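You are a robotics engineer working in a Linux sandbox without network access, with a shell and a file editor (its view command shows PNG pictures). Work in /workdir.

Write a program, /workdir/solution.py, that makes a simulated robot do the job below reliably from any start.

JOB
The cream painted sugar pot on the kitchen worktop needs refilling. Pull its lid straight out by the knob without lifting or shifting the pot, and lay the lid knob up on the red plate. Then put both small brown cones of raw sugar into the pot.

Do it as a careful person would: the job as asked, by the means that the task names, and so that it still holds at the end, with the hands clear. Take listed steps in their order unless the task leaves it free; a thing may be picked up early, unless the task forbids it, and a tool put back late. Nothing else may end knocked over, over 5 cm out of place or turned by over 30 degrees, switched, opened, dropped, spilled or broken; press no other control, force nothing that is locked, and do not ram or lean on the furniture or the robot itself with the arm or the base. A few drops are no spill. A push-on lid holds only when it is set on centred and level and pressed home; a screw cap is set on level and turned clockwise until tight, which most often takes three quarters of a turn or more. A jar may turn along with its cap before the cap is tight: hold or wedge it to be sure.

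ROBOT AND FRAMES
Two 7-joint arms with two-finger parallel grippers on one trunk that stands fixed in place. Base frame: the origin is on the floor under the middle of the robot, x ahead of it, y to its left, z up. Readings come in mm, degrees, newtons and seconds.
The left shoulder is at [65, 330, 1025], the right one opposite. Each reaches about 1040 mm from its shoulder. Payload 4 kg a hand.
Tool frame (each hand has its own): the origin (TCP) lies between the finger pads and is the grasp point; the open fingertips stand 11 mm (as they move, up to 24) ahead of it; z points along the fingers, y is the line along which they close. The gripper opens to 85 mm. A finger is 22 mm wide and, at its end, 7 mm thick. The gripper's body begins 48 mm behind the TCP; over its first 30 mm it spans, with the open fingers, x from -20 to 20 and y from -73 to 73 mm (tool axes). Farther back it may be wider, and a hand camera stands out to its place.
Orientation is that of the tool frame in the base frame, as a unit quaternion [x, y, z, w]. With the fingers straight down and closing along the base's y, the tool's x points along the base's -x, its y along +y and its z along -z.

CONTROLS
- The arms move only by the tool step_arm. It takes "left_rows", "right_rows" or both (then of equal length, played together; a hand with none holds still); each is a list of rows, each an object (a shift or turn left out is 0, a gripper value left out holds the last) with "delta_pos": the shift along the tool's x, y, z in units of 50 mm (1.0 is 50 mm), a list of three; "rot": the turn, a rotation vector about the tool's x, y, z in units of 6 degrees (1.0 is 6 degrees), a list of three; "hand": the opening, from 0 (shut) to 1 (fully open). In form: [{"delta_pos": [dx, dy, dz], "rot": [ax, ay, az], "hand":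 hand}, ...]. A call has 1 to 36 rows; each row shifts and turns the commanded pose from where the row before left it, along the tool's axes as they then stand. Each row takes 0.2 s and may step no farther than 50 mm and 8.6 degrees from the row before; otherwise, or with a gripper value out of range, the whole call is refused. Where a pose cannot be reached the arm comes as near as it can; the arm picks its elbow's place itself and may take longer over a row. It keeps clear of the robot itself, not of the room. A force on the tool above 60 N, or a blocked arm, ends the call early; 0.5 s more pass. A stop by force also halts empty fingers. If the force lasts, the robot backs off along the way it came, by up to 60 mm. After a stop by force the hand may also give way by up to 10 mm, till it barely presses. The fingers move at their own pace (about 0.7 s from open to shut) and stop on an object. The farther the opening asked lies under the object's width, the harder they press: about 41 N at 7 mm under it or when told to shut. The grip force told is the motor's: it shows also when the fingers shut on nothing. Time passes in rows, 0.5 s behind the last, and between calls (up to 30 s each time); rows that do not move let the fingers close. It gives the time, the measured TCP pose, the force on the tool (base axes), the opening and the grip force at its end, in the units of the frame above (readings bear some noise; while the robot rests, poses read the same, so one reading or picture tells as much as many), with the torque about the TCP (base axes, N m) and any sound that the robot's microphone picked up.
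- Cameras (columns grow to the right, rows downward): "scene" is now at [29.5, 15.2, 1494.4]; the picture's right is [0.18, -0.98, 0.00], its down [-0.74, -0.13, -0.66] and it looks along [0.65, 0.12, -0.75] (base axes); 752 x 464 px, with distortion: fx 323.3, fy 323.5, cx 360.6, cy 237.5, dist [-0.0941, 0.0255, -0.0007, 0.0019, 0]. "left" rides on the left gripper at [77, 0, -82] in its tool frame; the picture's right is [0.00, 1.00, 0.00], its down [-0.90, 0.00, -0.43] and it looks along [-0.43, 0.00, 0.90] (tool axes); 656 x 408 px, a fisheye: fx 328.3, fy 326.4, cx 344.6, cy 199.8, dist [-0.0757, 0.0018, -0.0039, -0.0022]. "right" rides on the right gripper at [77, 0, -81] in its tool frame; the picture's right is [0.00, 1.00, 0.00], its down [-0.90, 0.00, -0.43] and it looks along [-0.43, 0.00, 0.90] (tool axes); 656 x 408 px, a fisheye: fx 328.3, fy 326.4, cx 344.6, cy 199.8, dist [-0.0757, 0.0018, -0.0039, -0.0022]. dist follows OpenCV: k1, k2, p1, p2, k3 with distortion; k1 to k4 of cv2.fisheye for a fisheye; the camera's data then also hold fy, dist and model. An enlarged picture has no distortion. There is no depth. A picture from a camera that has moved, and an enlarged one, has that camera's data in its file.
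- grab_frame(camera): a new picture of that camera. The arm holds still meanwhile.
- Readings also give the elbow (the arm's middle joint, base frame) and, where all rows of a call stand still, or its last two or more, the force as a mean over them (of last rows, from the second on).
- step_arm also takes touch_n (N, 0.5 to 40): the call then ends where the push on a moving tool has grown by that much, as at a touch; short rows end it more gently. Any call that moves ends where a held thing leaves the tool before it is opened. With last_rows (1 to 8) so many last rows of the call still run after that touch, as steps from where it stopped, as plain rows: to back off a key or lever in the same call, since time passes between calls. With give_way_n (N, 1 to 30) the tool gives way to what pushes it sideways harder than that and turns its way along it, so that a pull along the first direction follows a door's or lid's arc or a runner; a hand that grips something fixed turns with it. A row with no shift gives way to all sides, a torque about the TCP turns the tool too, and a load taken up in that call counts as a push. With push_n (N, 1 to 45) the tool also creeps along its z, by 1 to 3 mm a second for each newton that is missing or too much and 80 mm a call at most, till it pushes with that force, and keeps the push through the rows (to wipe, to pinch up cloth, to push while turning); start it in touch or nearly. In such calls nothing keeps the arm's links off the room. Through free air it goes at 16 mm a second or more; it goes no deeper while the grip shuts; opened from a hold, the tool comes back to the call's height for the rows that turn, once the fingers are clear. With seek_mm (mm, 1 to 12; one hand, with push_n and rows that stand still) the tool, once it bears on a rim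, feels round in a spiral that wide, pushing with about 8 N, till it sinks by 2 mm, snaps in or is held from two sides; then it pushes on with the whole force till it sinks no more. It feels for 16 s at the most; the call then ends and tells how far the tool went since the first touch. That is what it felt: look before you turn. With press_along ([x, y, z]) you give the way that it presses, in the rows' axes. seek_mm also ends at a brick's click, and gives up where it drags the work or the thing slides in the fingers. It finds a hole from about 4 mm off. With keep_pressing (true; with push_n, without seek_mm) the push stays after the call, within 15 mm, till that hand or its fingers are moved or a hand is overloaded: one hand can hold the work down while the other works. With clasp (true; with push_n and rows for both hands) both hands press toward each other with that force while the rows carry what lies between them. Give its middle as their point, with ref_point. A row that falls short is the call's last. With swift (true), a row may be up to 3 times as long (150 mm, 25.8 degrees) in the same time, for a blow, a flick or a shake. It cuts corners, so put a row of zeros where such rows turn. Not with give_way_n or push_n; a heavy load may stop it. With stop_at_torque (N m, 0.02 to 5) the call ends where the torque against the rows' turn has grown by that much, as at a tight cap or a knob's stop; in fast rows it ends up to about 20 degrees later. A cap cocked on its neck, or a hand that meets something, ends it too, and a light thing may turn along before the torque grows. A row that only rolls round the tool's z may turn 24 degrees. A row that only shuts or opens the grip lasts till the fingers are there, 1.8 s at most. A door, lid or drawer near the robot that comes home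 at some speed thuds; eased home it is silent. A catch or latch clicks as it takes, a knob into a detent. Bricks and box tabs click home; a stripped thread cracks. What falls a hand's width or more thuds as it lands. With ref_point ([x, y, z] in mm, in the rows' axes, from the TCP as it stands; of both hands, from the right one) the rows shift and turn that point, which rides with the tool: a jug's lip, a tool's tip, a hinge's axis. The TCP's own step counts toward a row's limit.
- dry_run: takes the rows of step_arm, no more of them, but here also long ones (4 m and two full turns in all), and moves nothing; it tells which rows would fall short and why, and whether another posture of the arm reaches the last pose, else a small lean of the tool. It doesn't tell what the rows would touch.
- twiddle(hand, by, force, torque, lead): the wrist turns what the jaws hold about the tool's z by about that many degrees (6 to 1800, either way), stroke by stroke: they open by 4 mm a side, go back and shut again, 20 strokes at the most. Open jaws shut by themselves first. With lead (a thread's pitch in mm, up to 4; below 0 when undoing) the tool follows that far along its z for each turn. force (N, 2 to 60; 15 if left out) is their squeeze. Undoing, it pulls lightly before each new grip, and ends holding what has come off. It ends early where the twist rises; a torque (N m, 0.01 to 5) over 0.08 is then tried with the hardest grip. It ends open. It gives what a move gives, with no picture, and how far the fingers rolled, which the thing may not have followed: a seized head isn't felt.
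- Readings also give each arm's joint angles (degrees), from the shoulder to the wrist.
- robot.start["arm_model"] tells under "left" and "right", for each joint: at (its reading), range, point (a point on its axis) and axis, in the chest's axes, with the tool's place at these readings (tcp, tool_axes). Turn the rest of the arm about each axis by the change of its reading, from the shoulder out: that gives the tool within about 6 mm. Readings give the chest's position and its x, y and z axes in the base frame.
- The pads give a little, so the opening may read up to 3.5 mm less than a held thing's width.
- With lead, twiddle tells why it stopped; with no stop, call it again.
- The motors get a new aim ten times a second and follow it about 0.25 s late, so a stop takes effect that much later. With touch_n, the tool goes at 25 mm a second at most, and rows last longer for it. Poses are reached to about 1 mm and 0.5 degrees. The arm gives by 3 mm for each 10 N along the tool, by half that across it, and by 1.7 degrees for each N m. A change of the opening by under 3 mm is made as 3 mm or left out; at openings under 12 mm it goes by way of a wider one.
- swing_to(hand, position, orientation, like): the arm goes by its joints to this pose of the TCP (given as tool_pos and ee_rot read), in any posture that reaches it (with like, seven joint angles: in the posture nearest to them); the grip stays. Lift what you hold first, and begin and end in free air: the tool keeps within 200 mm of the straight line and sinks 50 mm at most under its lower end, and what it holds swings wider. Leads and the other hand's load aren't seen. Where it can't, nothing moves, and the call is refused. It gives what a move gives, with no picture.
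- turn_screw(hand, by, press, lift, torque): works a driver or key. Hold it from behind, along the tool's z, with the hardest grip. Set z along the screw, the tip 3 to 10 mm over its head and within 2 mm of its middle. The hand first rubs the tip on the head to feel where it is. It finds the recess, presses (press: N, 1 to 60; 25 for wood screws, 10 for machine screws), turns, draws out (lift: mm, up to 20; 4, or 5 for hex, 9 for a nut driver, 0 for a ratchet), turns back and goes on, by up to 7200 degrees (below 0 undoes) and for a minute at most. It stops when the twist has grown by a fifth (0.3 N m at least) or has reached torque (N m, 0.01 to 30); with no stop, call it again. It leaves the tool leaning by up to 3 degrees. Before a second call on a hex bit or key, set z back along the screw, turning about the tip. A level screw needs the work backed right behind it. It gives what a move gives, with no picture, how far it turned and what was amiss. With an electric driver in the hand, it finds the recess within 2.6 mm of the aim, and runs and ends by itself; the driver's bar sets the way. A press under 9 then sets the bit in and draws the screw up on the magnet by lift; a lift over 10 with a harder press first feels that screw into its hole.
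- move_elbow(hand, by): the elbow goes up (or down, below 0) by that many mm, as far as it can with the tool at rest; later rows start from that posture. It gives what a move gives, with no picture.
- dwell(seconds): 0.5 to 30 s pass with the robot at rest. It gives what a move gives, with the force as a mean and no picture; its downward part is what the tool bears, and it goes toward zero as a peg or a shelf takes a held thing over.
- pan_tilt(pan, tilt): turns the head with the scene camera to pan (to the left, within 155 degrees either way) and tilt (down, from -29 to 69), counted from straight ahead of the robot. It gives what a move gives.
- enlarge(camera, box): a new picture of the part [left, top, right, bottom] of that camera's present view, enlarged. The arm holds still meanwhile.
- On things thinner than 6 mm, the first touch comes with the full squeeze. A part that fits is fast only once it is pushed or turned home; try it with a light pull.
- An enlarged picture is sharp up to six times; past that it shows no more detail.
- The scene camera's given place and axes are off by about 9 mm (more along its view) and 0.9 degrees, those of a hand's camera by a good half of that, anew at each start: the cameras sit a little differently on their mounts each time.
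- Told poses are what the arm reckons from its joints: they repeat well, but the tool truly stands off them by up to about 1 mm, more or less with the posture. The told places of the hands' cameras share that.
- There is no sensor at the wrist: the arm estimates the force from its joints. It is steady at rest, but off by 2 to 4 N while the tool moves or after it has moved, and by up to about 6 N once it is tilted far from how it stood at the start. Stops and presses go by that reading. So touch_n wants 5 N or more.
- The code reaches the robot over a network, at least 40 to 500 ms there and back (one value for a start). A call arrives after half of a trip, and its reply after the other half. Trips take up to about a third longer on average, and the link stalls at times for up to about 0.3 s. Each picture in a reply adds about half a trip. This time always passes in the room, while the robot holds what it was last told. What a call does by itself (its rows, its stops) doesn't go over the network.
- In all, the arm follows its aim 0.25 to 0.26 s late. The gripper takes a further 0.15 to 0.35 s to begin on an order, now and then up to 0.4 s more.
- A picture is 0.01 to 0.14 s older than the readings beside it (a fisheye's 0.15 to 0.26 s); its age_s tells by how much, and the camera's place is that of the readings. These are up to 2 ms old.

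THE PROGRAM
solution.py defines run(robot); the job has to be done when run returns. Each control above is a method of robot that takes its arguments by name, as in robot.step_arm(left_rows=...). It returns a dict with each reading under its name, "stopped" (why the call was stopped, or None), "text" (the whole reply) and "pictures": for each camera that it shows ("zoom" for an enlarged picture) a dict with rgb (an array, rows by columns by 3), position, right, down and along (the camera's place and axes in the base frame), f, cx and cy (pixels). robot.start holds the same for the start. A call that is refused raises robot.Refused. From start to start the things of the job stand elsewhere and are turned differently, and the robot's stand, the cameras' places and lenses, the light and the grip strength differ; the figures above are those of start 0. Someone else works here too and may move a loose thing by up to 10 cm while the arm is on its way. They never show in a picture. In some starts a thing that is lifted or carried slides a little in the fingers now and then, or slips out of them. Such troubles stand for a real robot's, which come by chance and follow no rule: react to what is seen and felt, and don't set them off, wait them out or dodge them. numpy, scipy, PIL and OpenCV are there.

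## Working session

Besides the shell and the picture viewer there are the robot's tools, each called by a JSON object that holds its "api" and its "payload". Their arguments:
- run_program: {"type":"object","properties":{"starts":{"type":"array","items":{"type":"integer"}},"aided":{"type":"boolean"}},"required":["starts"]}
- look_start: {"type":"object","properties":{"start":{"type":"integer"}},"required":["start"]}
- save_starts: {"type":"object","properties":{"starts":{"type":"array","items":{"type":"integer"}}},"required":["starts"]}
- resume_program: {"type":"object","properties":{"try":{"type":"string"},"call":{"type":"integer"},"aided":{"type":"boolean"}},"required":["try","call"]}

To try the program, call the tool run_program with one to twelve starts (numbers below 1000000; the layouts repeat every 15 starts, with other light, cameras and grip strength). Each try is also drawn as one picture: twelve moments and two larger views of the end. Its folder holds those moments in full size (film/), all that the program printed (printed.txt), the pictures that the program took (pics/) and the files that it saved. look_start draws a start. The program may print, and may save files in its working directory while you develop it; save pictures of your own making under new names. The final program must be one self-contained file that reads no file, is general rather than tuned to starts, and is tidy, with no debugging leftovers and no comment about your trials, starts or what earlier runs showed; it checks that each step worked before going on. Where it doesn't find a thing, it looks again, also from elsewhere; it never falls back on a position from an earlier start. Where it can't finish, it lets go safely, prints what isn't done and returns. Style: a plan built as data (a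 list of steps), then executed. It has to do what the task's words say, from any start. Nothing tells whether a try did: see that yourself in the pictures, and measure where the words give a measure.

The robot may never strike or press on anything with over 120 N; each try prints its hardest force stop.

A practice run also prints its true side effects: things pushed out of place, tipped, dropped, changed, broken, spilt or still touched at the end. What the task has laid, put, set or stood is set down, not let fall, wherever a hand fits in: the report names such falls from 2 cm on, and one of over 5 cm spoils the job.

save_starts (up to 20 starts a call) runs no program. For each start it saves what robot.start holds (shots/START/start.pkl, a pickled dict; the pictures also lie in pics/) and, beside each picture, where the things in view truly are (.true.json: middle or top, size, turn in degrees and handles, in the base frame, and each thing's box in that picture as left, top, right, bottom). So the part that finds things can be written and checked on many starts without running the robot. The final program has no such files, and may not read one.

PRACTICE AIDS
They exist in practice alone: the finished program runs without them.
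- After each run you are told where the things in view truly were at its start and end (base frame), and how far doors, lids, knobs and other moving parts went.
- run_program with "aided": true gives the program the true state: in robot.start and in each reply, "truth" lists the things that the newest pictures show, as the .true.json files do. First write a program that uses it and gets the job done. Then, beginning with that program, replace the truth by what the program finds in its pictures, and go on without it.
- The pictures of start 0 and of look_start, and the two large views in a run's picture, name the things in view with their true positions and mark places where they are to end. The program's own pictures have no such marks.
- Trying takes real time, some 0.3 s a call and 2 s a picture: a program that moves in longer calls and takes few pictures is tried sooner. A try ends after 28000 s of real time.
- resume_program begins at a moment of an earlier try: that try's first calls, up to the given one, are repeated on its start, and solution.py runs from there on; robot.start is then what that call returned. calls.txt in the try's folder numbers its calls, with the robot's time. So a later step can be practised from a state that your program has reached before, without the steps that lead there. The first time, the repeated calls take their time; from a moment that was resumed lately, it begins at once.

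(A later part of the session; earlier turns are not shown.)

View /tmp/m0.png

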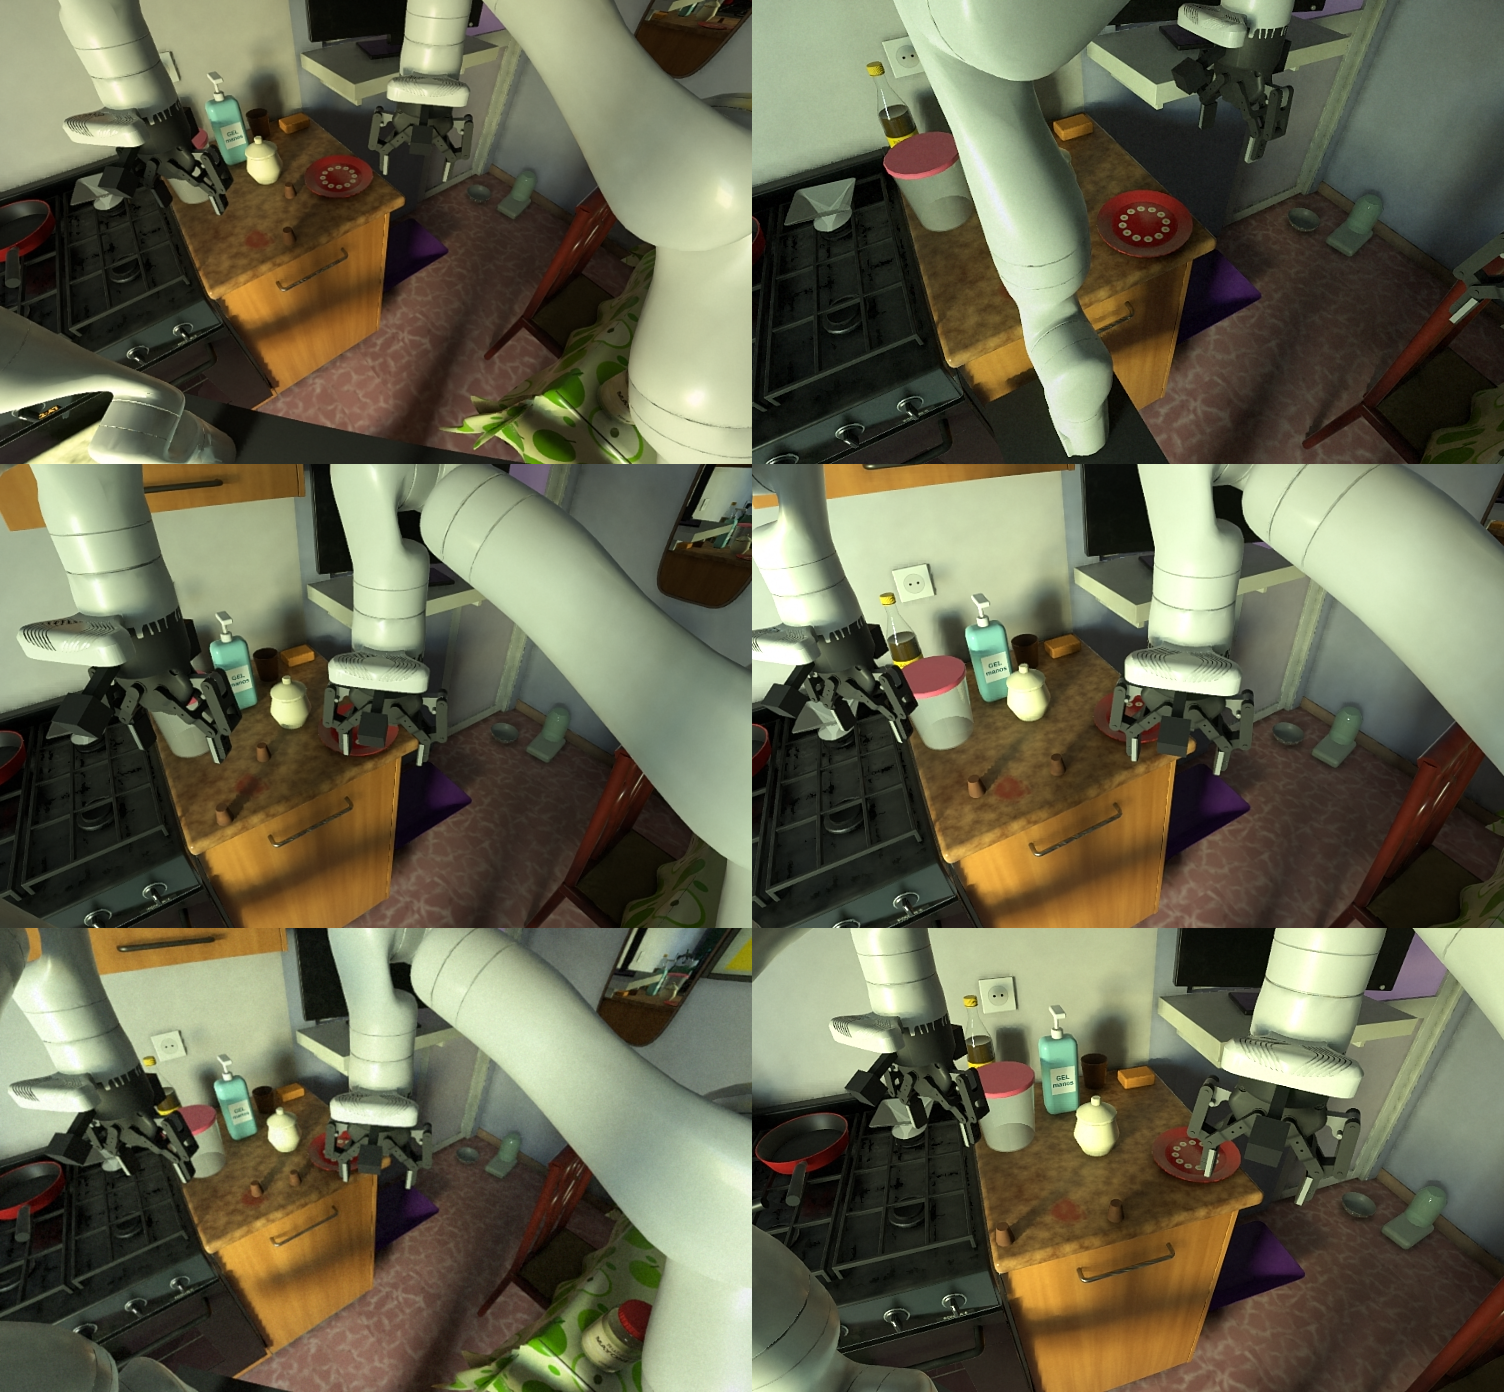

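View /tmp/m1.png

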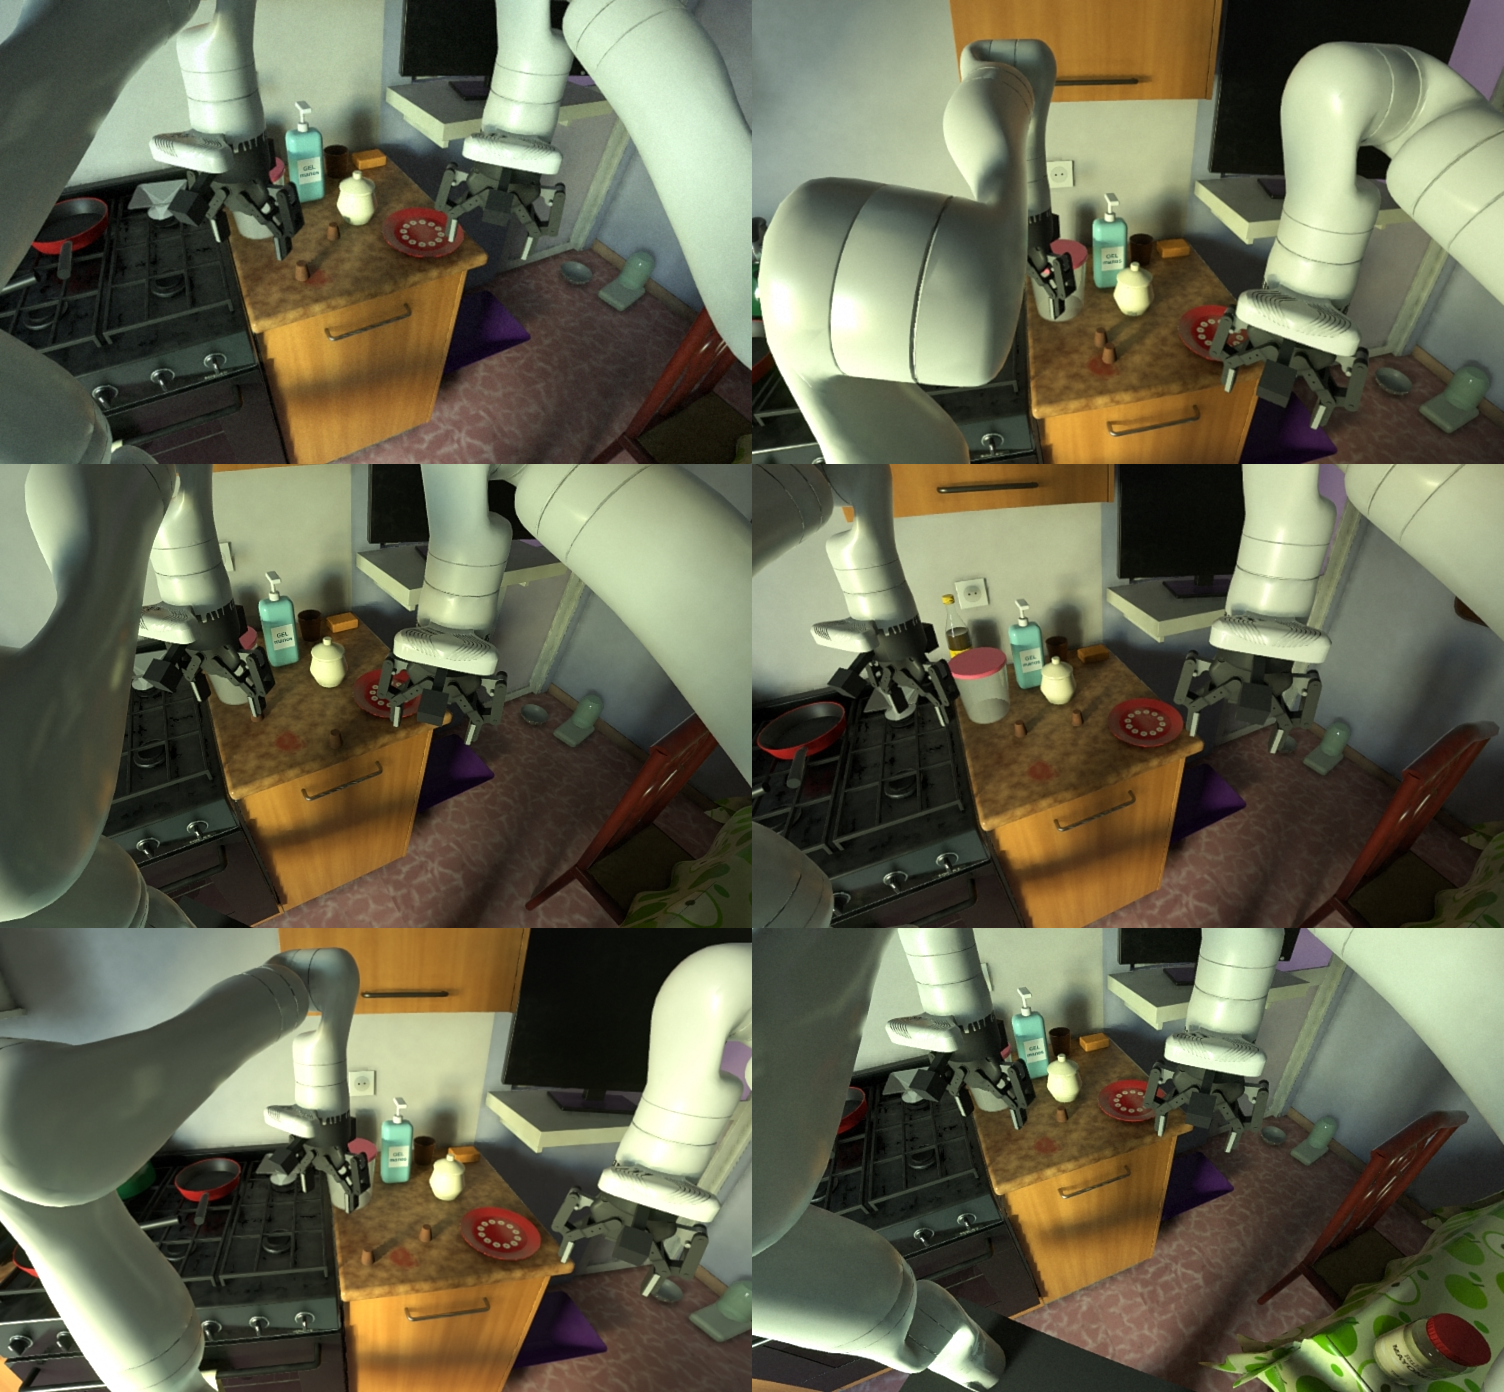

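View /tmp/m2.png

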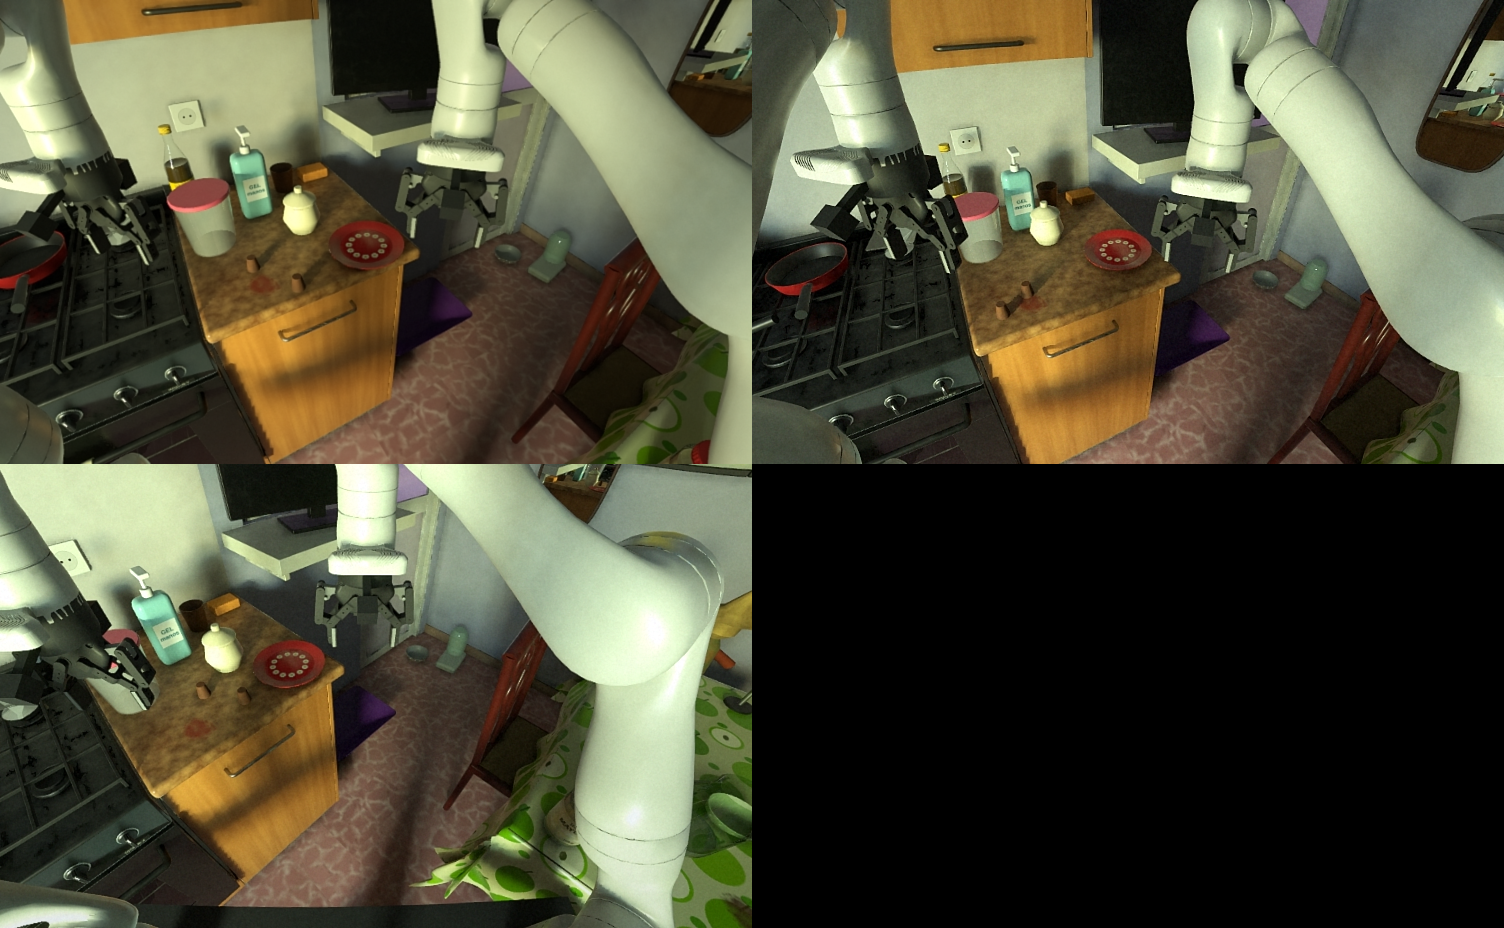

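```bash
cd /workdir; python3 -c "
import cv2,numpy as np
ims=[cv2.imread(f'shots/{s}/pics/000_left.png') for s in [0,1,2,3,7,9]]
cv2.imwrite(f'/tmp/m0.png',np.vstack([np.hstack(ims[i:i+2]) for i in range(0,len(ims),2)]))
import pickle
for s in range(15):
    d=pickle.load(open(f'shots/{s}/start.pkl','rb'))
    print(s,d['left_joint angles'],d['left_elbow'],d['right_joint angles'],d['right_elbow'])
    for c in ['scene','left','right']:
        p=d['pictures'][c]; print('    ',c,p['rgb'].shape,p['f'],p['fy'],p['cx'],p['cy'],p['dist'],p['model'])
"
```

```text
0 [84.7, -19.1, 56.3, 86.2, 16.1, 104.1, 154.0] [56.0, 462.9, 1424.0] [38.7, 34.9, -5.2, 30.1, 3.2, 114.9, 138.3] [251.0, -184.1, 1370.2]
     scene (464, 752, 3) 323.3 323.5 360.6 237.5 [-0.0941  0.0255 -0.0007  0.0019  0.    ] radial
     left (408, 656, 3) 328.3 326.4 344.6 199.8 [-0.0757  0.0018 -0.0039 -0.0022] fisheye
     right (408, 656, 3) 328.3 326.4 344.6 199.8 [-0.0757  0.0018 -0.0039 -0.0022] fisheye
1 [-1.0, -0.7, 15.4, 76.4, 0.1, 104.3, -163.6] [57.0, 336.0, 1445.8] [52.8, 27.9, 5.1, 42.2, -2.6, 109.9, 130.9] [183.9, -176.0, 1396.1]
     scene (464, 752, 3) 399.3 399.5 360.6 237.5 [-0.0941  0.0255 -0.0007  0.0019  0.    ] radial
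     left (408, 656, 3) 328.3 326.4 344.6 199.8 [-0.0757  0.0018 -0.0039 -0.0022] fisheye
     right (408, 656, 3) 328.3 326.4 344.6 199.8 [-0.0757  0.0018 -0.0039 -0.0022] fisheye
2 [69.5, -13.8, 34.0, 76.6, 8.5, 114.8, 147.3] [31.9, 423.0, 1433.9] [51.5, 29.3, 0.2, 40.0, -0.2, 110.6, 128.7] [192.0, -172.0, 1391.9]
     scene (464, 752, 3) 373.3 373.5 360.6 237.5 [-0.0941  0.0255 -0.0007  0.0019  0.    ] radial
     left (408, 656, 3) 328.3 326.4 344.6 199.8 [-0.0757  0.0018 -0.0039 -0.0022] fisheye
     right (408, 656, 3) 328.3 326.4 344.6 199.8 [-0.0757  0.0018 -0.0039 -0.0022] fisheye
3 [-24.3, -2.2, -4.3, 81.6, -0.4, 100.5, -160.2] [43.0, 328.2, 1444.8] [50.8, 27.1, 1.8, 43.6, -0.9, 109.3, 130.6] [186.0, -184.8, 1399.1]
     scene (464, 752, 3) 405.6 405.8 360.6 237.5 [-0.0941  0.0255 -0.0007  0.0019  0.    ] radial
     left (408, 656, 3) 328.3 326.4 344.6 199.8 [-0.0757  0.0018 -0.0039 -0.0022] fisheye
     right (408, 656, 3) 328.3 326.4 344.6 199.8 [-0.0757  0.0018 -0.0039 -0.0022] fisheye
4 [-74.4, -13.5, -46.0, 78.3, -10.4, 110.9, -154.5] [25.0, 232.9, 1433.0] [51.0, 28.4, 0.5, 41.4, -0.3, 110.1, 129.3] [190.0, -178.0, 1395.1]
     scene (464, 752, 3) 315.7 315.9 360.6 237.5 [-0.0941  0.0255 -0.0007  0.0019  0.    ] radial
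     left (408, 656, 3) 328.3 326.4 344.6 199.8 [-0.0757  0.0018 -0.0039 -0.0022] fisheye
     right (408, 656, 3) 328.3 326.4 344.6 199.8 [-0.0757  0.0018 -0.0039 -0.0022] fisheye
5 [-22.7, -2.6, -2.0, 81.9, -0.1, 100.6, -159.4] [39.9, 328.1, 1444.9] [52.1, 30.0, 5.6, 32.5, -3.2, 117.4, 131.3] [194.1, -167.0, 1389.1]
     scene (464, 752, 3) 412.6 412.8 360.6 237.5 [-0.0941  0.0255 -0.0007  0.0019  0.    ] radial
     left (408, 656, 3) 328.3 326.4 344.6 199.8 [-0.0757  0.0018 -0.0039 -0.0022] fisheye
     right (408, 656, 3) 328.3 326.4 344.6 199.8 [-0.0757  0.0018 -0.0039 -0.0022] fisheye
6 [-81.7, -11.1, -66.2, 82.0, -10.4, 102.4, -166.3] [38.0, 244.9, 1437.2] [42.0, 37.9, -0.3, 24.5, 0.2, 117.5, 137.8] [255.9, -160.9, 1357.1]
     scene (464, 752, 3) 398.1 398.3 360.6 237.5 [-0.0941  0.0255 -0.0007  0.0019  0.    ] radial
     left (408, 656, 3) 328.3 326.4 344.6 199.8 [-0.0757  0.0018 -0.0039 -0.0022] fisheye
     right (408, 656, 3) 328.3 326.4 344.6 199.8 [-0.0757  0.0018 -0.0039 -0.0022] fisheye
7 [68.8, 15.3, 108.6, 80.6, -14.9, 103.8, -143.2] [114.9, 226.1, 1428.9] [52.2, 29.4, 1.8, 39.8, -0.9, 110.7, 129.1] [190.9, -169.9, 1391.0]
     scene (464, 752, 3) 384.7 385.0 360.6 237.5 [-0.0941  0.0255 -0.0007  0.0019  0.    ] radial
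     left (408, 656, 3) 328.3 326.4 344.6 199.8 [-0.0757  0.0018 -0.0039 -0.0022] fisheye
     right (408, 656, 3) 328.3 326.4 344.6 199.8 [-0.0757  0.0018 -0.0039 -0.0022] fisheye
8 [-90.8, -18.4, -60.7, 83.5, -16.5, 105.1, -153.2] [53.0, 191.8, 1422.1] [50.4, 27.2, 1.0, 43.4, -0.4, 109.4, 130.1] [187.1, -185.0, 1399.0]
     scene (464, 752, 3) 350.8 351.0 360.6 237.5 [-0.0941  0.0255 -0.0007  0.0019  0.    ] radial
     left (408, 656, 3) 328.3 326.4 344.6 199.8 [-0.0757  0.0018 -0.0039 -0.0022] fisheye
     right (408, 656, 3) 328.3 326.4 344.6 199.8 [-0.0757  0.0018 -0.0039 -0.0022] fisheye
9 [-31.1, -2.9, -8.7, 82.3, -0.4, 100.6, -157.6] [38.0, 323.0, 1445.1] [46.0, 24.0, 0.3, 40.8, -0.1, 115.2, 134.2] [182.9, -211.0, 1409.1]
     scene (464, 752, 3) 345.0 345.2 360.6 237.5 [-0.0941  0.0255 -0.0007  0.0019  0.    ] radial
     left (408, 656, 3) 328.3 326.4 344.6 199.8 [-0.0757  0.0018 -0.0039 -0.0022] fisheye
     right (408, 656, 3) 328.3 326.4 344.6 199.8 [-0.0757  0.0018 -0.0039 -0.0022] fisheye
10 [-7.1, 1.2, 5.2, 78.2, -0.1, 100.5, -167.7] [69.1, 336.9, 1445.1] [38.8, 35.0, -5.0, 30.1, 3.2, 115.0, 138.3] [251.0, -184.0, 1370.1]
     scene (464, 752, 3) 349.9 350.1 360.6 237.5 [-0.0941  0.0255 -0.0007  0.0019  0.    ] radial
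     left (408, 656, 3) 328.3 326.4 344.6 199.8 [-0.0757  0.0018 -0.0039 -0.0022] fisheye
     right (408, 656, 3) 328.3 326.4 344.6 199.8 [-0.0757  0.0018 -0.0039 -0.0022] fisheye
11 [-80.8, -14.7, -56.5, 84.3, -12.6, 103.6, -157.8] [34.1, 220.9, 1430.1] [50.9, 26.6, 2.7, 44.3, -1.3, 109.0, 131.1] [183.0, -187.1, 1401.0]
     scene (464, 752, 3) 327.9 328.1 360.6 237.5 [-0.0941  0.0255 -0.0007  0.0019  0.    ] radial
     left (408, 656, 3) 328.3 326.4 344.6 199.8 [-0.0757  0.0018 -0.0039 -0.0022] fisheye
     right (408, 656, 3) 328.3 326.4 344.6 199.8 [-0.0757  0.0018 -0.0039 -0.0022] fisheye
12 [-51.5, -4.6, -22.5, 83.4, -1.8, 100.9, -151.2] [33.0, 305.0, 1444.1] [38.4, 34.5, -5.1, 31.0, 3.1, 114.5, 138.6] [249.8, -185.9, 1372.1]
     scene (464, 752, 3) 350.9 351.1 360.6 237.5 [-0.0941  0.0255 -0.0007  0.0019  0.    ] radial
     left (408, 656, 3) 328.3 326.4 344.6 199.8 [-0.0757  0.0018 -0.0039 -0.0022] fisheye
     right (408, 656, 3) 328.3 326.4 344.6 199.8 [-0.0757  0.0018 -0.0039 -0.0022] fisheye
13 [-68.0, -12.6, -39.0, 76.0, -8.7, 113.6, -153.8] [18.0, 244.2, 1435.1] [40.6, 36.7, -2.5, 26.6, 1.6, 116.6, 138.1] [254.0, -171.1, 1361.9]
     scene (464, 752, 3) 338.0 338.2 360.6 237.5 [-0.0941  0.0255 -0.0007  0.0019  0.    ] radial
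     left (408, 656, 3) 328.3 326.4 344.6 199.8 [-0.0757  0.0018 -0.0039 -0.0022] fisheye
     right (408, 656, 3) 328.3 326.4 344.6 199.8 [-0.0757  0.0018 -0.0039 -0.0022] fisheye
14 [89.3, -21.9, 56.2, 86.3, 18.7, 105.5, 150.0] [65.9, 482.1, 1417.1] [37.8, 30.6, -0.1, 37.8, 0.0, 111.6, 142.3] [232.9, -203.0, 1387.0]
     scene (464, 752, 3) 322.2 322.4 360.6 237.5 [-0.0941  0.0255 -0.0007  0.0019  0.    ] radial
     left (408, 656, 3) 328.3 326.4 344.6 199.8 [-0.0757  0.0018 -0.0039 -0.0022] fisheye
     right (408, 656, 3) 328.3 326.4 344.6 199.8 [-0.0757  0.0018 -0.0039 -0.0022] fisheye
```

View /tmp/m0.png

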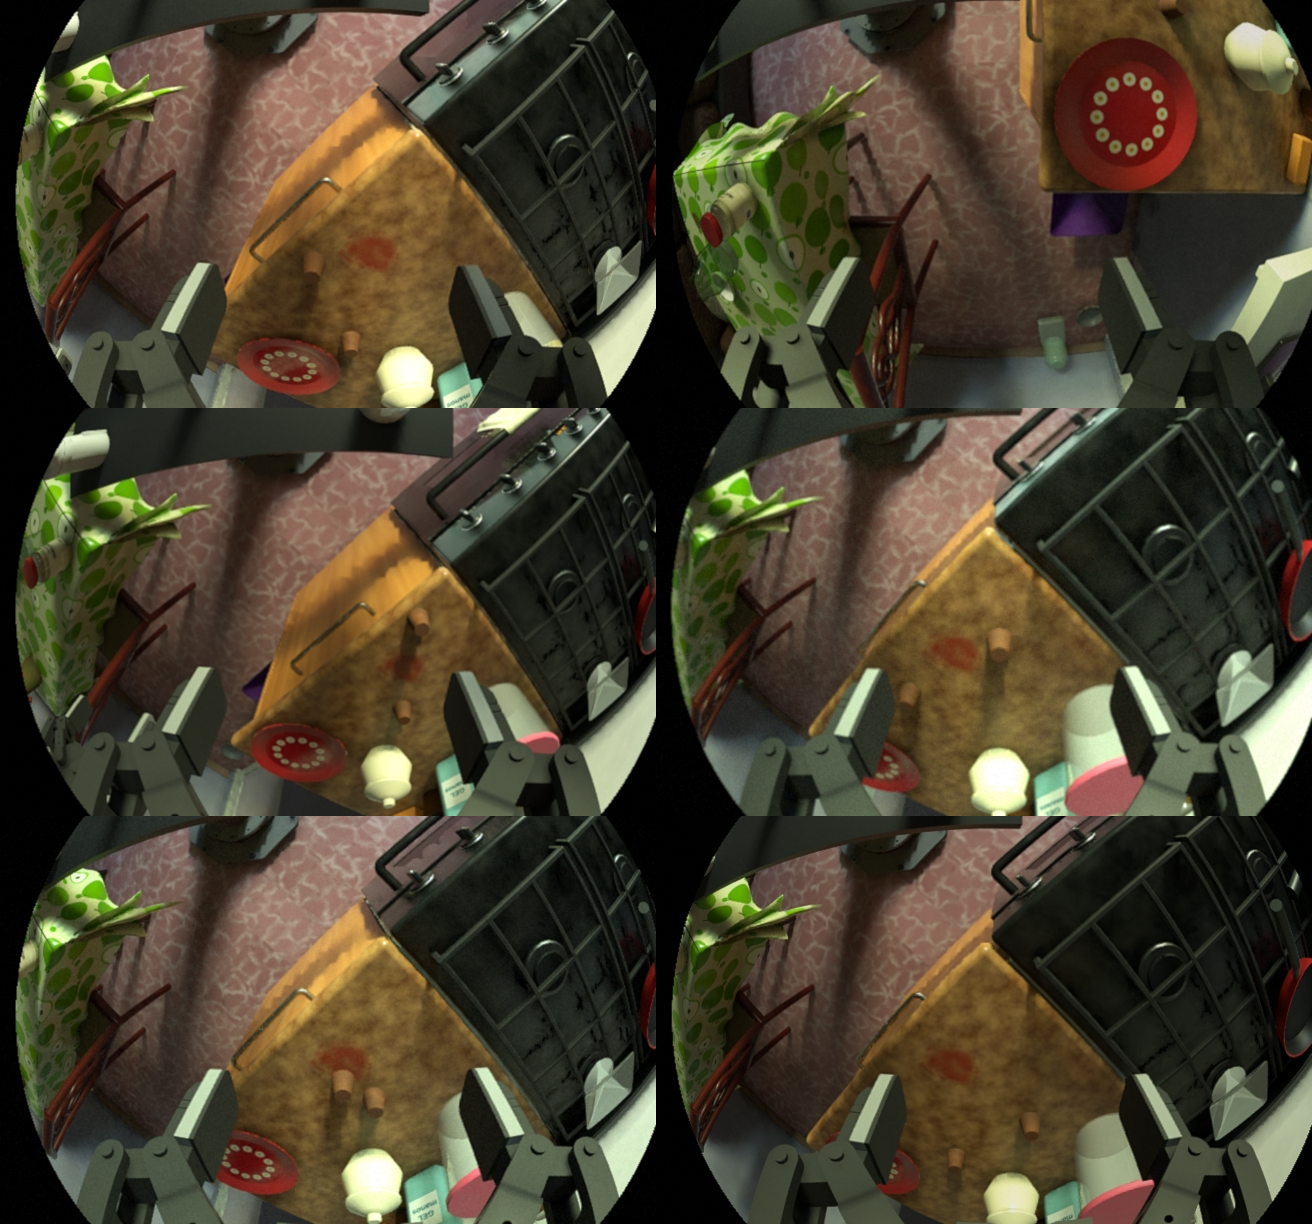

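```bash
mkdir -p /workdir/dev; cd /workdir/dev; cat > base.py <<'EOF'
import numpy as np, cv2, pickle, math
from scipy.spatial.transform import Rotation as Rot

def down(yaw, lean=0.0):
    """fingers down; camera looks toward azimuth yaw; lean tips the fingers toward that azimuth"""
    return Rot.from_euler('z', yaw, degrees=True) * Rot.from_euler('y', 180 - lean, degrees=True)

class Arm:
    def __init__(s, robot, side):
        s.r, s.side = robot, side
        s.last = robot.start
    def pos(s): return np.array(s.last[s.side + '_tool_pos'], float)
    def rot(s): return Rot.from_quat(s.last[s.side + '_ee_rot'])
    def rows(s, p1, r1=None, step=30, turn=6, hand=None, p0=None, r0=None):
        p0 = s.pos() if p0 is None else p0
        r0 = s.rot() if r0 is None else r0
        r1 = r0 if r1 is None else r1
        p1 = np.array(p1, float)
        rv = (r0.inv() * r1).as_rotvec()
        n = max(1, math.ceil(np.linalg.norm(p1 - p0) / step), math.ceil(np.degrees(np.linalg.norm(rv)) / turn))
        out = []
        for i in range(n):
            r = r0 * Rot.from_rotvec(rv * i / n)
            row = {'delta_pos': (r.inv().apply((p1 - p0) / n) / 50).tolist(), 'rot': (np.degrees(rv) / n / 6).tolist()}
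            if hand is not None: row['hand'] = hand
            out.append(row)
        return out
    def play(s, rows, **kw):
        for i in range(0, len(rows), 36):
            s.last = s.r.step_arm(**{s.side + '_rows': rows[i:i + 36]}, **kw)
            if s.last['stopped']: break
        return s.last
    def go(s, p, r=None, step=30, turn=6, hand=None, **kw):
        rep = s.play(s.rows(p, r, step, turn, hand), **kw)
        s.tell('go %s' % np.round(p, 1))
        return rep
    def grip(s, mm):
        rep = s.play([{'hand': mm / 85}])
        s.tell('grip %s' % mm)
        return rep
    def tell(s, what):
        l = s.last; k = s.side
        print(what, '| t', l['t'], 'pos', l[k + '_tool_pos'], 'F', l[k + '_force'], 'w', l[k + '_width'], 'g', l[k + '_grip_force'], 'J', l[k + '_joint angles'], 'el', l[k+'_elbow'], 'stop', l['stopped'], list(l.get('pictures', {})))

def things(rep, name):
    return [t for t in rep['truth'] if t['name'] == name]
EOF
cat > e1.py <<'EOF'
def run(robot):
    a = Arm(robot, 'left')
    print(type(robot.start['truth']), robot.start['truth'])
    pot = np.array(things(robot.start, 'painted sugar pot')[0]['centre'])
    keep = []
    def snap(z=True):
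        r = robot.grab_frame(camera='left'); keep.append(r)
        if z:
            box = [t for t in r['truth'] if t['name'] == 'sugar pot lid']
            print(box)
    az = 10
    u = np.array([math.cos(math.radians(az)), math.sin(math.radians(az)), 0])
    r = a.go(np.r_[pot[:2], 1200] - 200 * u, down(az))
    print(r['text']); print(r.keys())
    snap()
    a.go(np.r_[pot[:2], 1150] - 60 * u, down(az)); snap()
    keep.append(robot.enlarge(camera='left', box=[240, 100, 450, 300]))
    print(keep[-1]['text']); print({k: (v if k != 'rgb' else v.shape) for k, v in keep[-1]['pictures']['zoom'].items()})
    a.go(np.r_[pot[:2], 1080], down(az)); snap()
    a.go(np.r_[pot[:2], 1100] - 150 * u, down(az))
    a.go(np.r_[pot[:2], 1000] - 150 * u, down(az, 35)); snap()
    keep.append(robot.enlarge(camera='left', box=[220, 80, 470, 330]))
    a.go(np.r_[pot[:2], 1100] - 150 * u, down(az))
    a.go(np.r_[pot[:2], 1100], down(az))
    a.go(np.r_[pot[:2], 1040], down(az), hand=0.5); snap()
    keep.append(robot.grab_frame(camera='scene'))
    b = things(keep[-1], 'sugar pot lid')[0]['box']
    keep.append(robot.enlarge(camera='scene', box=[b[0]-30, b[1]-20, b[2]+30, b[3]+40]))
    a.grip(0)
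    for i in range(8):
        a.go(a.pos() + [0, 0, 3], step=1.5)
        r = robot.dwell(seconds=0.5); print('   dwell', r['left_force'], [(t['name'], t['centre']) for t in r.get('truth', []) if 'pot' in t['name']])
        r = robot.grab_frame(camera='scene'); print('   ', [(t['name'], t['centre'], t['tilt']) for t in r.get('truth', []) if 'pot' in t['name']])
    keep.append(robot.enlarge(camera='scene', box=[b[0]-30, b[1]-20, b[2]+30, b[3]+40]))
    pickle.dump(keep, open('keep.pkl', 'wb'))
EOF
cat base.py e1.py > ../solution.py
```

```text
(no output)
```

{"api": "run_program", "payload": {"starts": [0], "aided": true}}

```text
start 0: the program crashed; ended at 19 s after 16 calls; force stops 0; side effects: none; picture: runs/002_start0/film.png
truly, at the start (base frame, mm): sugar pot lid middle [744.0, 433.0, 1022.0], turned 115.0 degrees; stall plate middle [773.0, 221.0, 918.0], turned -135.0 degrees; small cone of raw sugar middle [678.0, 337.0, 928.0], turned -68.0 degrees; painted sugar pot middle [744.0, 433.0, 956.0], turned 115.0 degrees; small cone of raw sugar middle [515.0, 285.0, 928.0], turned 165.0 degrees; back right burner knob middle [265.0, 463.0, 845.0], turned to -0.0 degrees (shut 0.0, open 160.0); front right burner knob middle [194.0, 534.0, 845.0], turned to 0.0 degrees (shut 0.0, open 160.0)
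truly, at the end (base frame, mm): sugar pot lid middle [744.0, 433.0, 1022.0], turned 115.0 degrees; stall plate middle [773.0, 221.0, 918.0], turned -135.0 degrees; small cone of raw sugar middle [678.0, 337.0, 928.0], turned -68.0 degrees; painted sugar pot middle [744.0, 433.0, 956.0], turned 115.0 degrees; small cone of raw sugar middle [515.0, 285.0, 928.0], turned 165.0 degrees; tub lid middle [653.0, 610.0, 1066.0], turned -135.0 degrees; hand gel pump middle [804.0, 549.0, 1172.0], slid to -0.0 (shut 0.0, open 14.0); storage tub middle [653.0, 610.0, 985.0], turned -135.0 degrees; hand gel bottle middle [815.0, 561.0, 1020.0], turned -45.0 degrees; bottle of cooking oil middle [745.0, 745.0, 1055.0], turned -45.0 degrees; cup of ground coffee middle [971.0, 547.0, 950.0], turned -135.0 degrees; sponge middle [1040.0, 446.0, 926.0]
truly, parts that move: back right burner knob turns from 0 (shut) to 160 (open) degrees: -0 at the start, -0 to -0 on the way, -0 at the end; front right burner knob turns from 0 (shut) to 160 (open) degrees: 0 at the start, 0 to 0 on the way, 0 at the end; hand gel pump slides from 0 (shut) to 14 (open) mm: -0 at the start, -0 to -0 on the way, -0 at the end
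1257.8]), 'right': array([-1.708e-01,  9.854e-01,  7.000e-04]), 'down': array([0.8847, 0.153 , 0.4403]), 'along': array([ 0.4337,  0.0758, -0.8979]), 'f': 940.6, 'cx': 326.3, 'cy': 327.2, 'age_s': 0.261, 'rgb': (656, 656, 3)}
go [ 744.  433. 1080.] | t 7.2 pos [633.1, 410.4, 1177.6] F [-2.7, -1.2, -0.3] w 85.3 g 0.0 J [165.5, -45.1, 152.5, 16.1, 22.5, 117.3, 175.9] el [351.2, 387.0, 1324.0] stop None []
[{'name': 'sugar pot lid', 'centre': [744.0, 433.0, 1022.0], 'size': [90.0, 90.0, 40.0], 'yaw': 115.0, 'tilt': 0, 'foot_top_z': [1002.0, 1042.0]}]
go [ 596.3  407.  1100. ] | t 8.9 pos [634.2, 409.3, 1176.4] F [-1.2, 0.0, -0.8] w 85.3 g 0.2 J [164.2, -44.3, 146.7, 18.8, 26.5, 116.1, 174.3] el [345.1, 392.9, 1329.0] stop stopped in row 1 (left hand): the arm was blocked (forearm on something outside); the commanded pose is now the measured one []
go [ 596.3  407.  1000. ] | t 11.5 pos [595.1, 407.5, 997.3] F [-0.7, -0.1, 2.0] w 85.3 g 0.0 J [121.0, -26.8, 112.4, 111.6, 60.0, 34.3, 126.7] el [167.0, 481.1, 1402.9] stop None []
[{'name': 'sugar pot lid', 'centre': [744.0, 433.0, 1022.0], 'size': [90.0, 90.0, 40.0], 'yaw': 115.0, 'tilt': 0, 'foot_top_z': [1002.0, 1042.0]}]
go [ 596.3  407.  1100. ] | t 14.6 pos [596.4, 408.5, 1100.5] F [-1.4, -0.6, -1.1] w 85.3 g 0.0 J [144.6, -43.4, 113.0, 52.6, 40.6, 103.2, 156.8] el [300.9, 483.0, 1333.9] stop None []
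go [ 744.  433. 1100.] | t 16.1 pos [646.9, 414.4, 1103.0] F [-1.1, -0.2, 0.7] w 85.3 g 0.0 J [155.1, -50.5, 116.2, 32.7, 47.6, 110.6, 164.2] el [356.9, 452.1, 1297.0] stop stopped in row 3 (left hand): the arm was blocked; the commanded pose is now the measured one []
go [ 744.  433. 1040.] | t 18.0 pos [642.5, 406.5, 1102.7] F [-0.5, -0.2, 0.1] w 42.4 g 0.1 J [154.0, -49.3, 115.2, 36.4, 46.9, 109.1, 161.9] el [350.0, 455.1, 1302.9] stop stopped in row 2 (left hand): the arm was blocked (forearm on something outside); the commanded pose is now the measured one []
[{'name': 'sugar pot lid', 'centre': [744.0, 433.0, 1022.0], 'size': [90.0, 90.0, 40.0], 'yaw': 115.0, 'tilt': 0, 'foot_top_z': [1002.0, 1042.0]}]
Traceback (most recent call last):
  File "solution.py", line 73, in run
    b = things(keep[-1], 'sugar pot lid')[0]['box']
        ~~~~~~~~~~~~~~~~~~~~~~~~~~~~~~~~~~~~^^^^^^^
KeyError: 'box'
```

```bash
cd /workdir; ls runs/002_start0 runs/002_start0/*/; cut -c1-420 runs/002_start0/printed.txt | head -60; cat runs/002_start0/calls.txt | cut -c1-200
```

```text
runs/002_start0:
calls.txt
film
film.png
pics
printed.txt
solution.py

runs/002_start0/film/:
00_0s.png
01_0s.png
02_5s.png
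03_5s.png
04_12s.png
05_12s.png
06_18s.png
07_18s.png
08_19s.png
09_19s.png
10_19s.png
11_19s.png

runs/002_start0/pics/:
000_left.json
000_left.png
000_right.json
000_right.png
000_scene.json
000_scene.png
002_left.json
002_left.png
004_left.json
004_left.png
006_zoom.json
006_zoom.png
008_left.json
008_left.png
012_left.json
012_left.png
013_zoom.json
013_zoom.png
018_left.json
018_left.png
019_scene.json
019_scene.png
<class 'list'> [{'name': 'sugar pot lid', 'centre': [744.0, 433.0, 1022.0], 'size': [90.0, 90.0, 40.0], 'yaw': 115.0, 'tilt': 0, 'foot_top_z': [1002.0, 1042.0]}, {'name': 'stall plate', 'centre': [773.0, 221.0, 918.0], 'size': [200.0, 173.0, 17.0], 'yaw': -135.0, 'tilt': 0, 'foot_top_z': [910.0, 927.0]}, {'name': 'small cone of raw sugar', 'centre': [678.0, 337.0, 928.0], 'size': [34.0, 34.0, 36.0], 'yaw': -68.0, 'ti
go [ 547.   398.3 1200. ] | t 2.3 pos [547.6, 398.1, 1200.2] F [-1.8, -0.7, -0.3] w 85.3 g 0.0 J [146.7, -36.7, 112.2, 41.7, 38.1, 116.7, 159.8] el [274.1, 454.2, 1364.9] stop None []
t: 2.3
left_tool_pos: [547.6, 398.1, 1200.2]
left_ee_rot: [-0.086, 0.996, -0.001, -0.001]
left_force: [-1.8, -0.7, -0.3]
left_wrist_torque: [0.05, -0.28, -0.05]
left_width: 85.3
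left_grip_force: 0.0
left_joint angles: [146.7, -36.7, 112.2, 41.7, 38.1, 116.7, 159.8]
left_elbow: [274.1, 454.2, 1364.9]
right_tool_pos: [459.4, 10.3, 1193.7]
right_ee_rot: [0.001, 1.0, 0.001, 0.001]
right_force: [0.6, 1.8, 0.2]
right_wrist_torque: [-0.24, 0.01, 0.04]
right_width: 85.3
right_grip_force: 0.1
right_joint angles: [38.7, 34.9, -5.2, 30.2, 3.2, 114.9, 138.3]
right_elbow: [251.0, -184.1, 1370.2]
left joints allow a turn about the tool's z of: [10.0, -350.0]
chest position: [-0.2, 0.1, 1024.9]
chest axes: [[1.0, 0.0, 0.0], [0.0, 1.0, 0.0], [0.0, 0.0, 1.0]]
head pan, tilt: [10.1, 48.5]
dict_keys(['stopped', 'text', 't', 'left_tool_pos', 'left_ee_rot', 'left_force', 'left_wrist_torque', 'left_width', 'left_grip_force', 'left_joint angles', 'left_elbow', 'right_tool_pos', 'right_ee_rot', 'right_force', 'right_wrist_torque', 'right_width', 'right_grip_force', 'right_joint angles', 'right_elbow', "left joints allow a turn about the tool's z of", 'chest position', 'chest axes', 'head pan, tilt', 'truth'
[{'name': 'sugar pot lid', 'centre': [744.0, 433.0, 1022.0], 'size': [90.0, 90.0, 40.0], 'yaw': 115.0, 'tilt': 0, 'foot_top_z': [1002.0, 1042.0]}]
go [ 684.9  422.6 1150. ] | t 5.0 pos [618.7, 409.4, 1177.0] F [-2.8, -1.1, -0.5] w 85.3 g 0.1 J [164.8, -43.8, 152.9, 18.6, 21.2, 118.6, 175.8] el [343.9, 389.0, 1331.0] stop None []
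[{'name': 'sugar pot lid', 'centre': [744.0, 433.0, 1022.0], 'size': [90.0, 90.0, 40.0], 'yaw': 115.0, 'tilt': 0, 'foot_top_z': [1002.0, 1042.0]}]
2.87 times; it has an f, cx and cy of its own
{'position': array([ 543.2,  395.8, 1257.8]), 'right': array([-1.708e-01,  9.854e-01,  7.000e-04]), 'down': array([0.8847, 0.153 , 0.4403]), 'along': array([ 0.4337,  0.0758, -0.8979]), 'f': 940.6, 'cx': 326.3, 'cy': 327.2, 'age_s': 0.261, 'rgb': (656, 656, 3)}
go [ 744.  433. 1080.] | t 7.2 pos [633.1, 410.4, 1177.6] F [-2.7, -1.2, -0.3] w 85.3 g 0.0 J [165.5, -45.1, 152.5, 16.1, 22.5, 117.3, 175.9] el [351.2, 387.0, 1324.0] stop None []
[{'name': 'sugar pot lid', 'centre': [744.0, 433.0, 1022.0], 'size': [90.0, 90.0, 40.0], 'yaw': 115.0, 'tilt': 0, 'foot_top_z': [1002.0, 1042.0]}]
go [ 596.3  407.  1100. ] | t 8.9 pos [634.2, 409.3, 1176.4] F [-1.2, 0.0, -0.8] w 85.3 g 0.2 J [164.2, -44.3, 146.7, 18.8, 26.5, 116.1, 174.3] el [345.1, 392.9, 1329.0] stop stopped in row 1 (left hand): the arm was blocked (forearm on something outside); the commanded pose is now the measured one []
go [ 596.3  407.  1000. ] | t 11.5 pos [595.1, 407.5, 997.3] F [-0.7, -0.1, 2.0] w 85.3 g 0.0 J [121.0, -26.8, 112.4, 111.6, 60.0, 34.3, 126.7] el [167.0, 481.1, 1402.9] stop None []
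[{'name': 'sugar pot lid', 'centre': [744.0, 433.0, 1022.0], 'size': [90.0, 90.0, 40.0], 'yaw': 115.0, 'tilt': 0, 'foot_top_z': [1002.0, 1042.0]}]
go [ 596.3  407.  1100. ] | t 14.6 pos [596.4, 408.5, 1100.5] F [-1.4, -0.6, -1.1] w 85.3 g 0.0 J [144.6, -43.4, 113.0, 52.6, 40.6, 103.2, 156.8] el [300.9, 483.0, 1333.9] stop None []
go [ 744.  433. 1100.] | t 16.1 pos [646.9, 414.4, 1103.0] F [-1.1, -0.2, 0.7] w 85.3 g 0.0 J [155.1, -50.5, 116.2, 32.7, 47.6, 110.6, 164.2] el [356.9, 452.1, 1297.0] stop stopped in row 3 (left hand): the arm was blocked; the commanded pose is now the measured one []
go [ 744.  433. 1040.] | t 18.0 pos [642.5, 406.5, 1102.7] F [-0.5, -0.2, 0.1] w 42.4 g 0.1 J [154.0, -49.3, 115.2, 36.4, 46.9, 109.1, 161.9] el [350.0, 455.1, 1302.9] stop stopped in row 2 (left hand): the arm was blocked (forearm on something outside); the commanded pose is now the measured one []
[{'name': 'sugar pot lid', 'centre': [744.0, 433.0, 1022.0], 'size': [90.0, 90.0, 40.0], 'yaw': 115.0, 'tilt': 0, 'foot_top_z': [1002.0, 1042.0]}]
Traceback (most recent call last):
  File "solution.py", line 73, in run
    b = things(keep[-1], 'sugar pot lid')[0]['box']
        ~~~~~~~~~~~~~~~~~~~~~~~~~~~~~~~~~~~~^^^^^^^
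KeyError: 'box'
1 2.3 s step_arm
2 2.6 s grab_frame
3 5.0 s step_arm
4 5.3 s grab_frame
5 5.8 s enlarge
6 7.2 s step_arm
7 7.6 s grab_frame
8 8.9 s step_arm
9 11.5 s step_arm
10 11.8 s grab_frame
11 12.3 s enlarge
12 14.6 s step_arm
13 16.1 s step_arm
14 18.0 s step_arm
15 18.4 s grab_frame
16 18.8 s grab_frame
```

View /workdir/runs/002_start0/film.png

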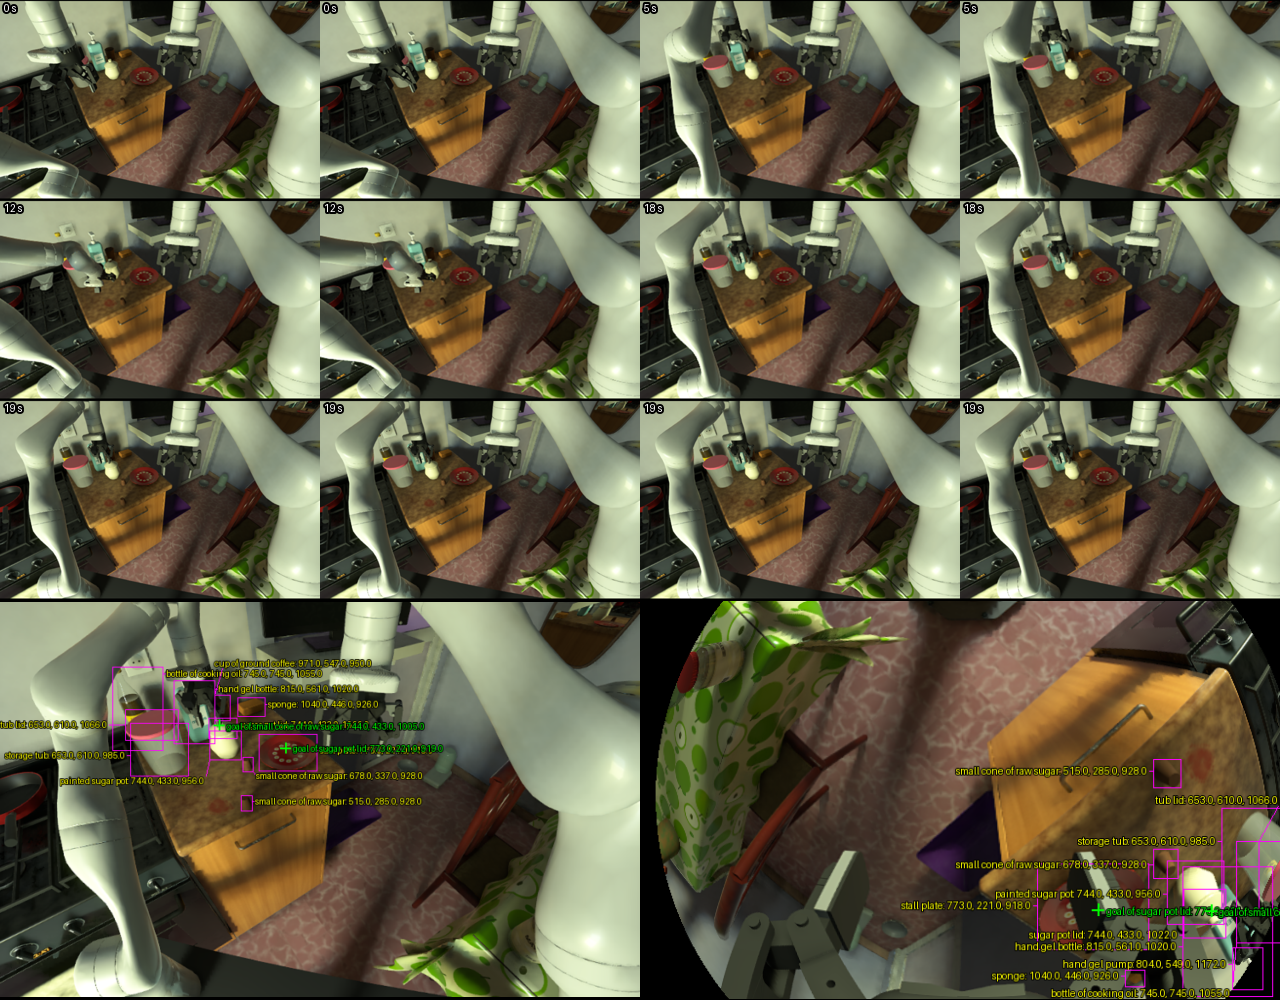

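```bash
cd /workdir/runs/002_start0/pics; python3 -c "
import cv2,numpy as np
def pad(n):
    i=cv2.imread(n); o=np.zeros((656,656,3),np.uint8); o[:i.shape[0],:i.shape[1]]=i[:656,:656]; return o
cv2.imwrite('/tmp/m0.png',np.vstack([np.hstack([pad('006_zoom.png'),pad('013_zoom.png')]),np.hstack([pad('002_left.png'),pad('012_left.png')])[:408]]))
"; cat 013_zoom.json
```

```text
{"position": [488.4, 388.7, 1021.9], "right": [-0.1782, 0.984, 0.0013], "down": [0.4914, 0.0878, 0.8665], "along": [0.8525, 0.1551, -0.4992], "f": 749.1, "cx": 326.7, "cy": 312.1, "age_s": 0.253}
```

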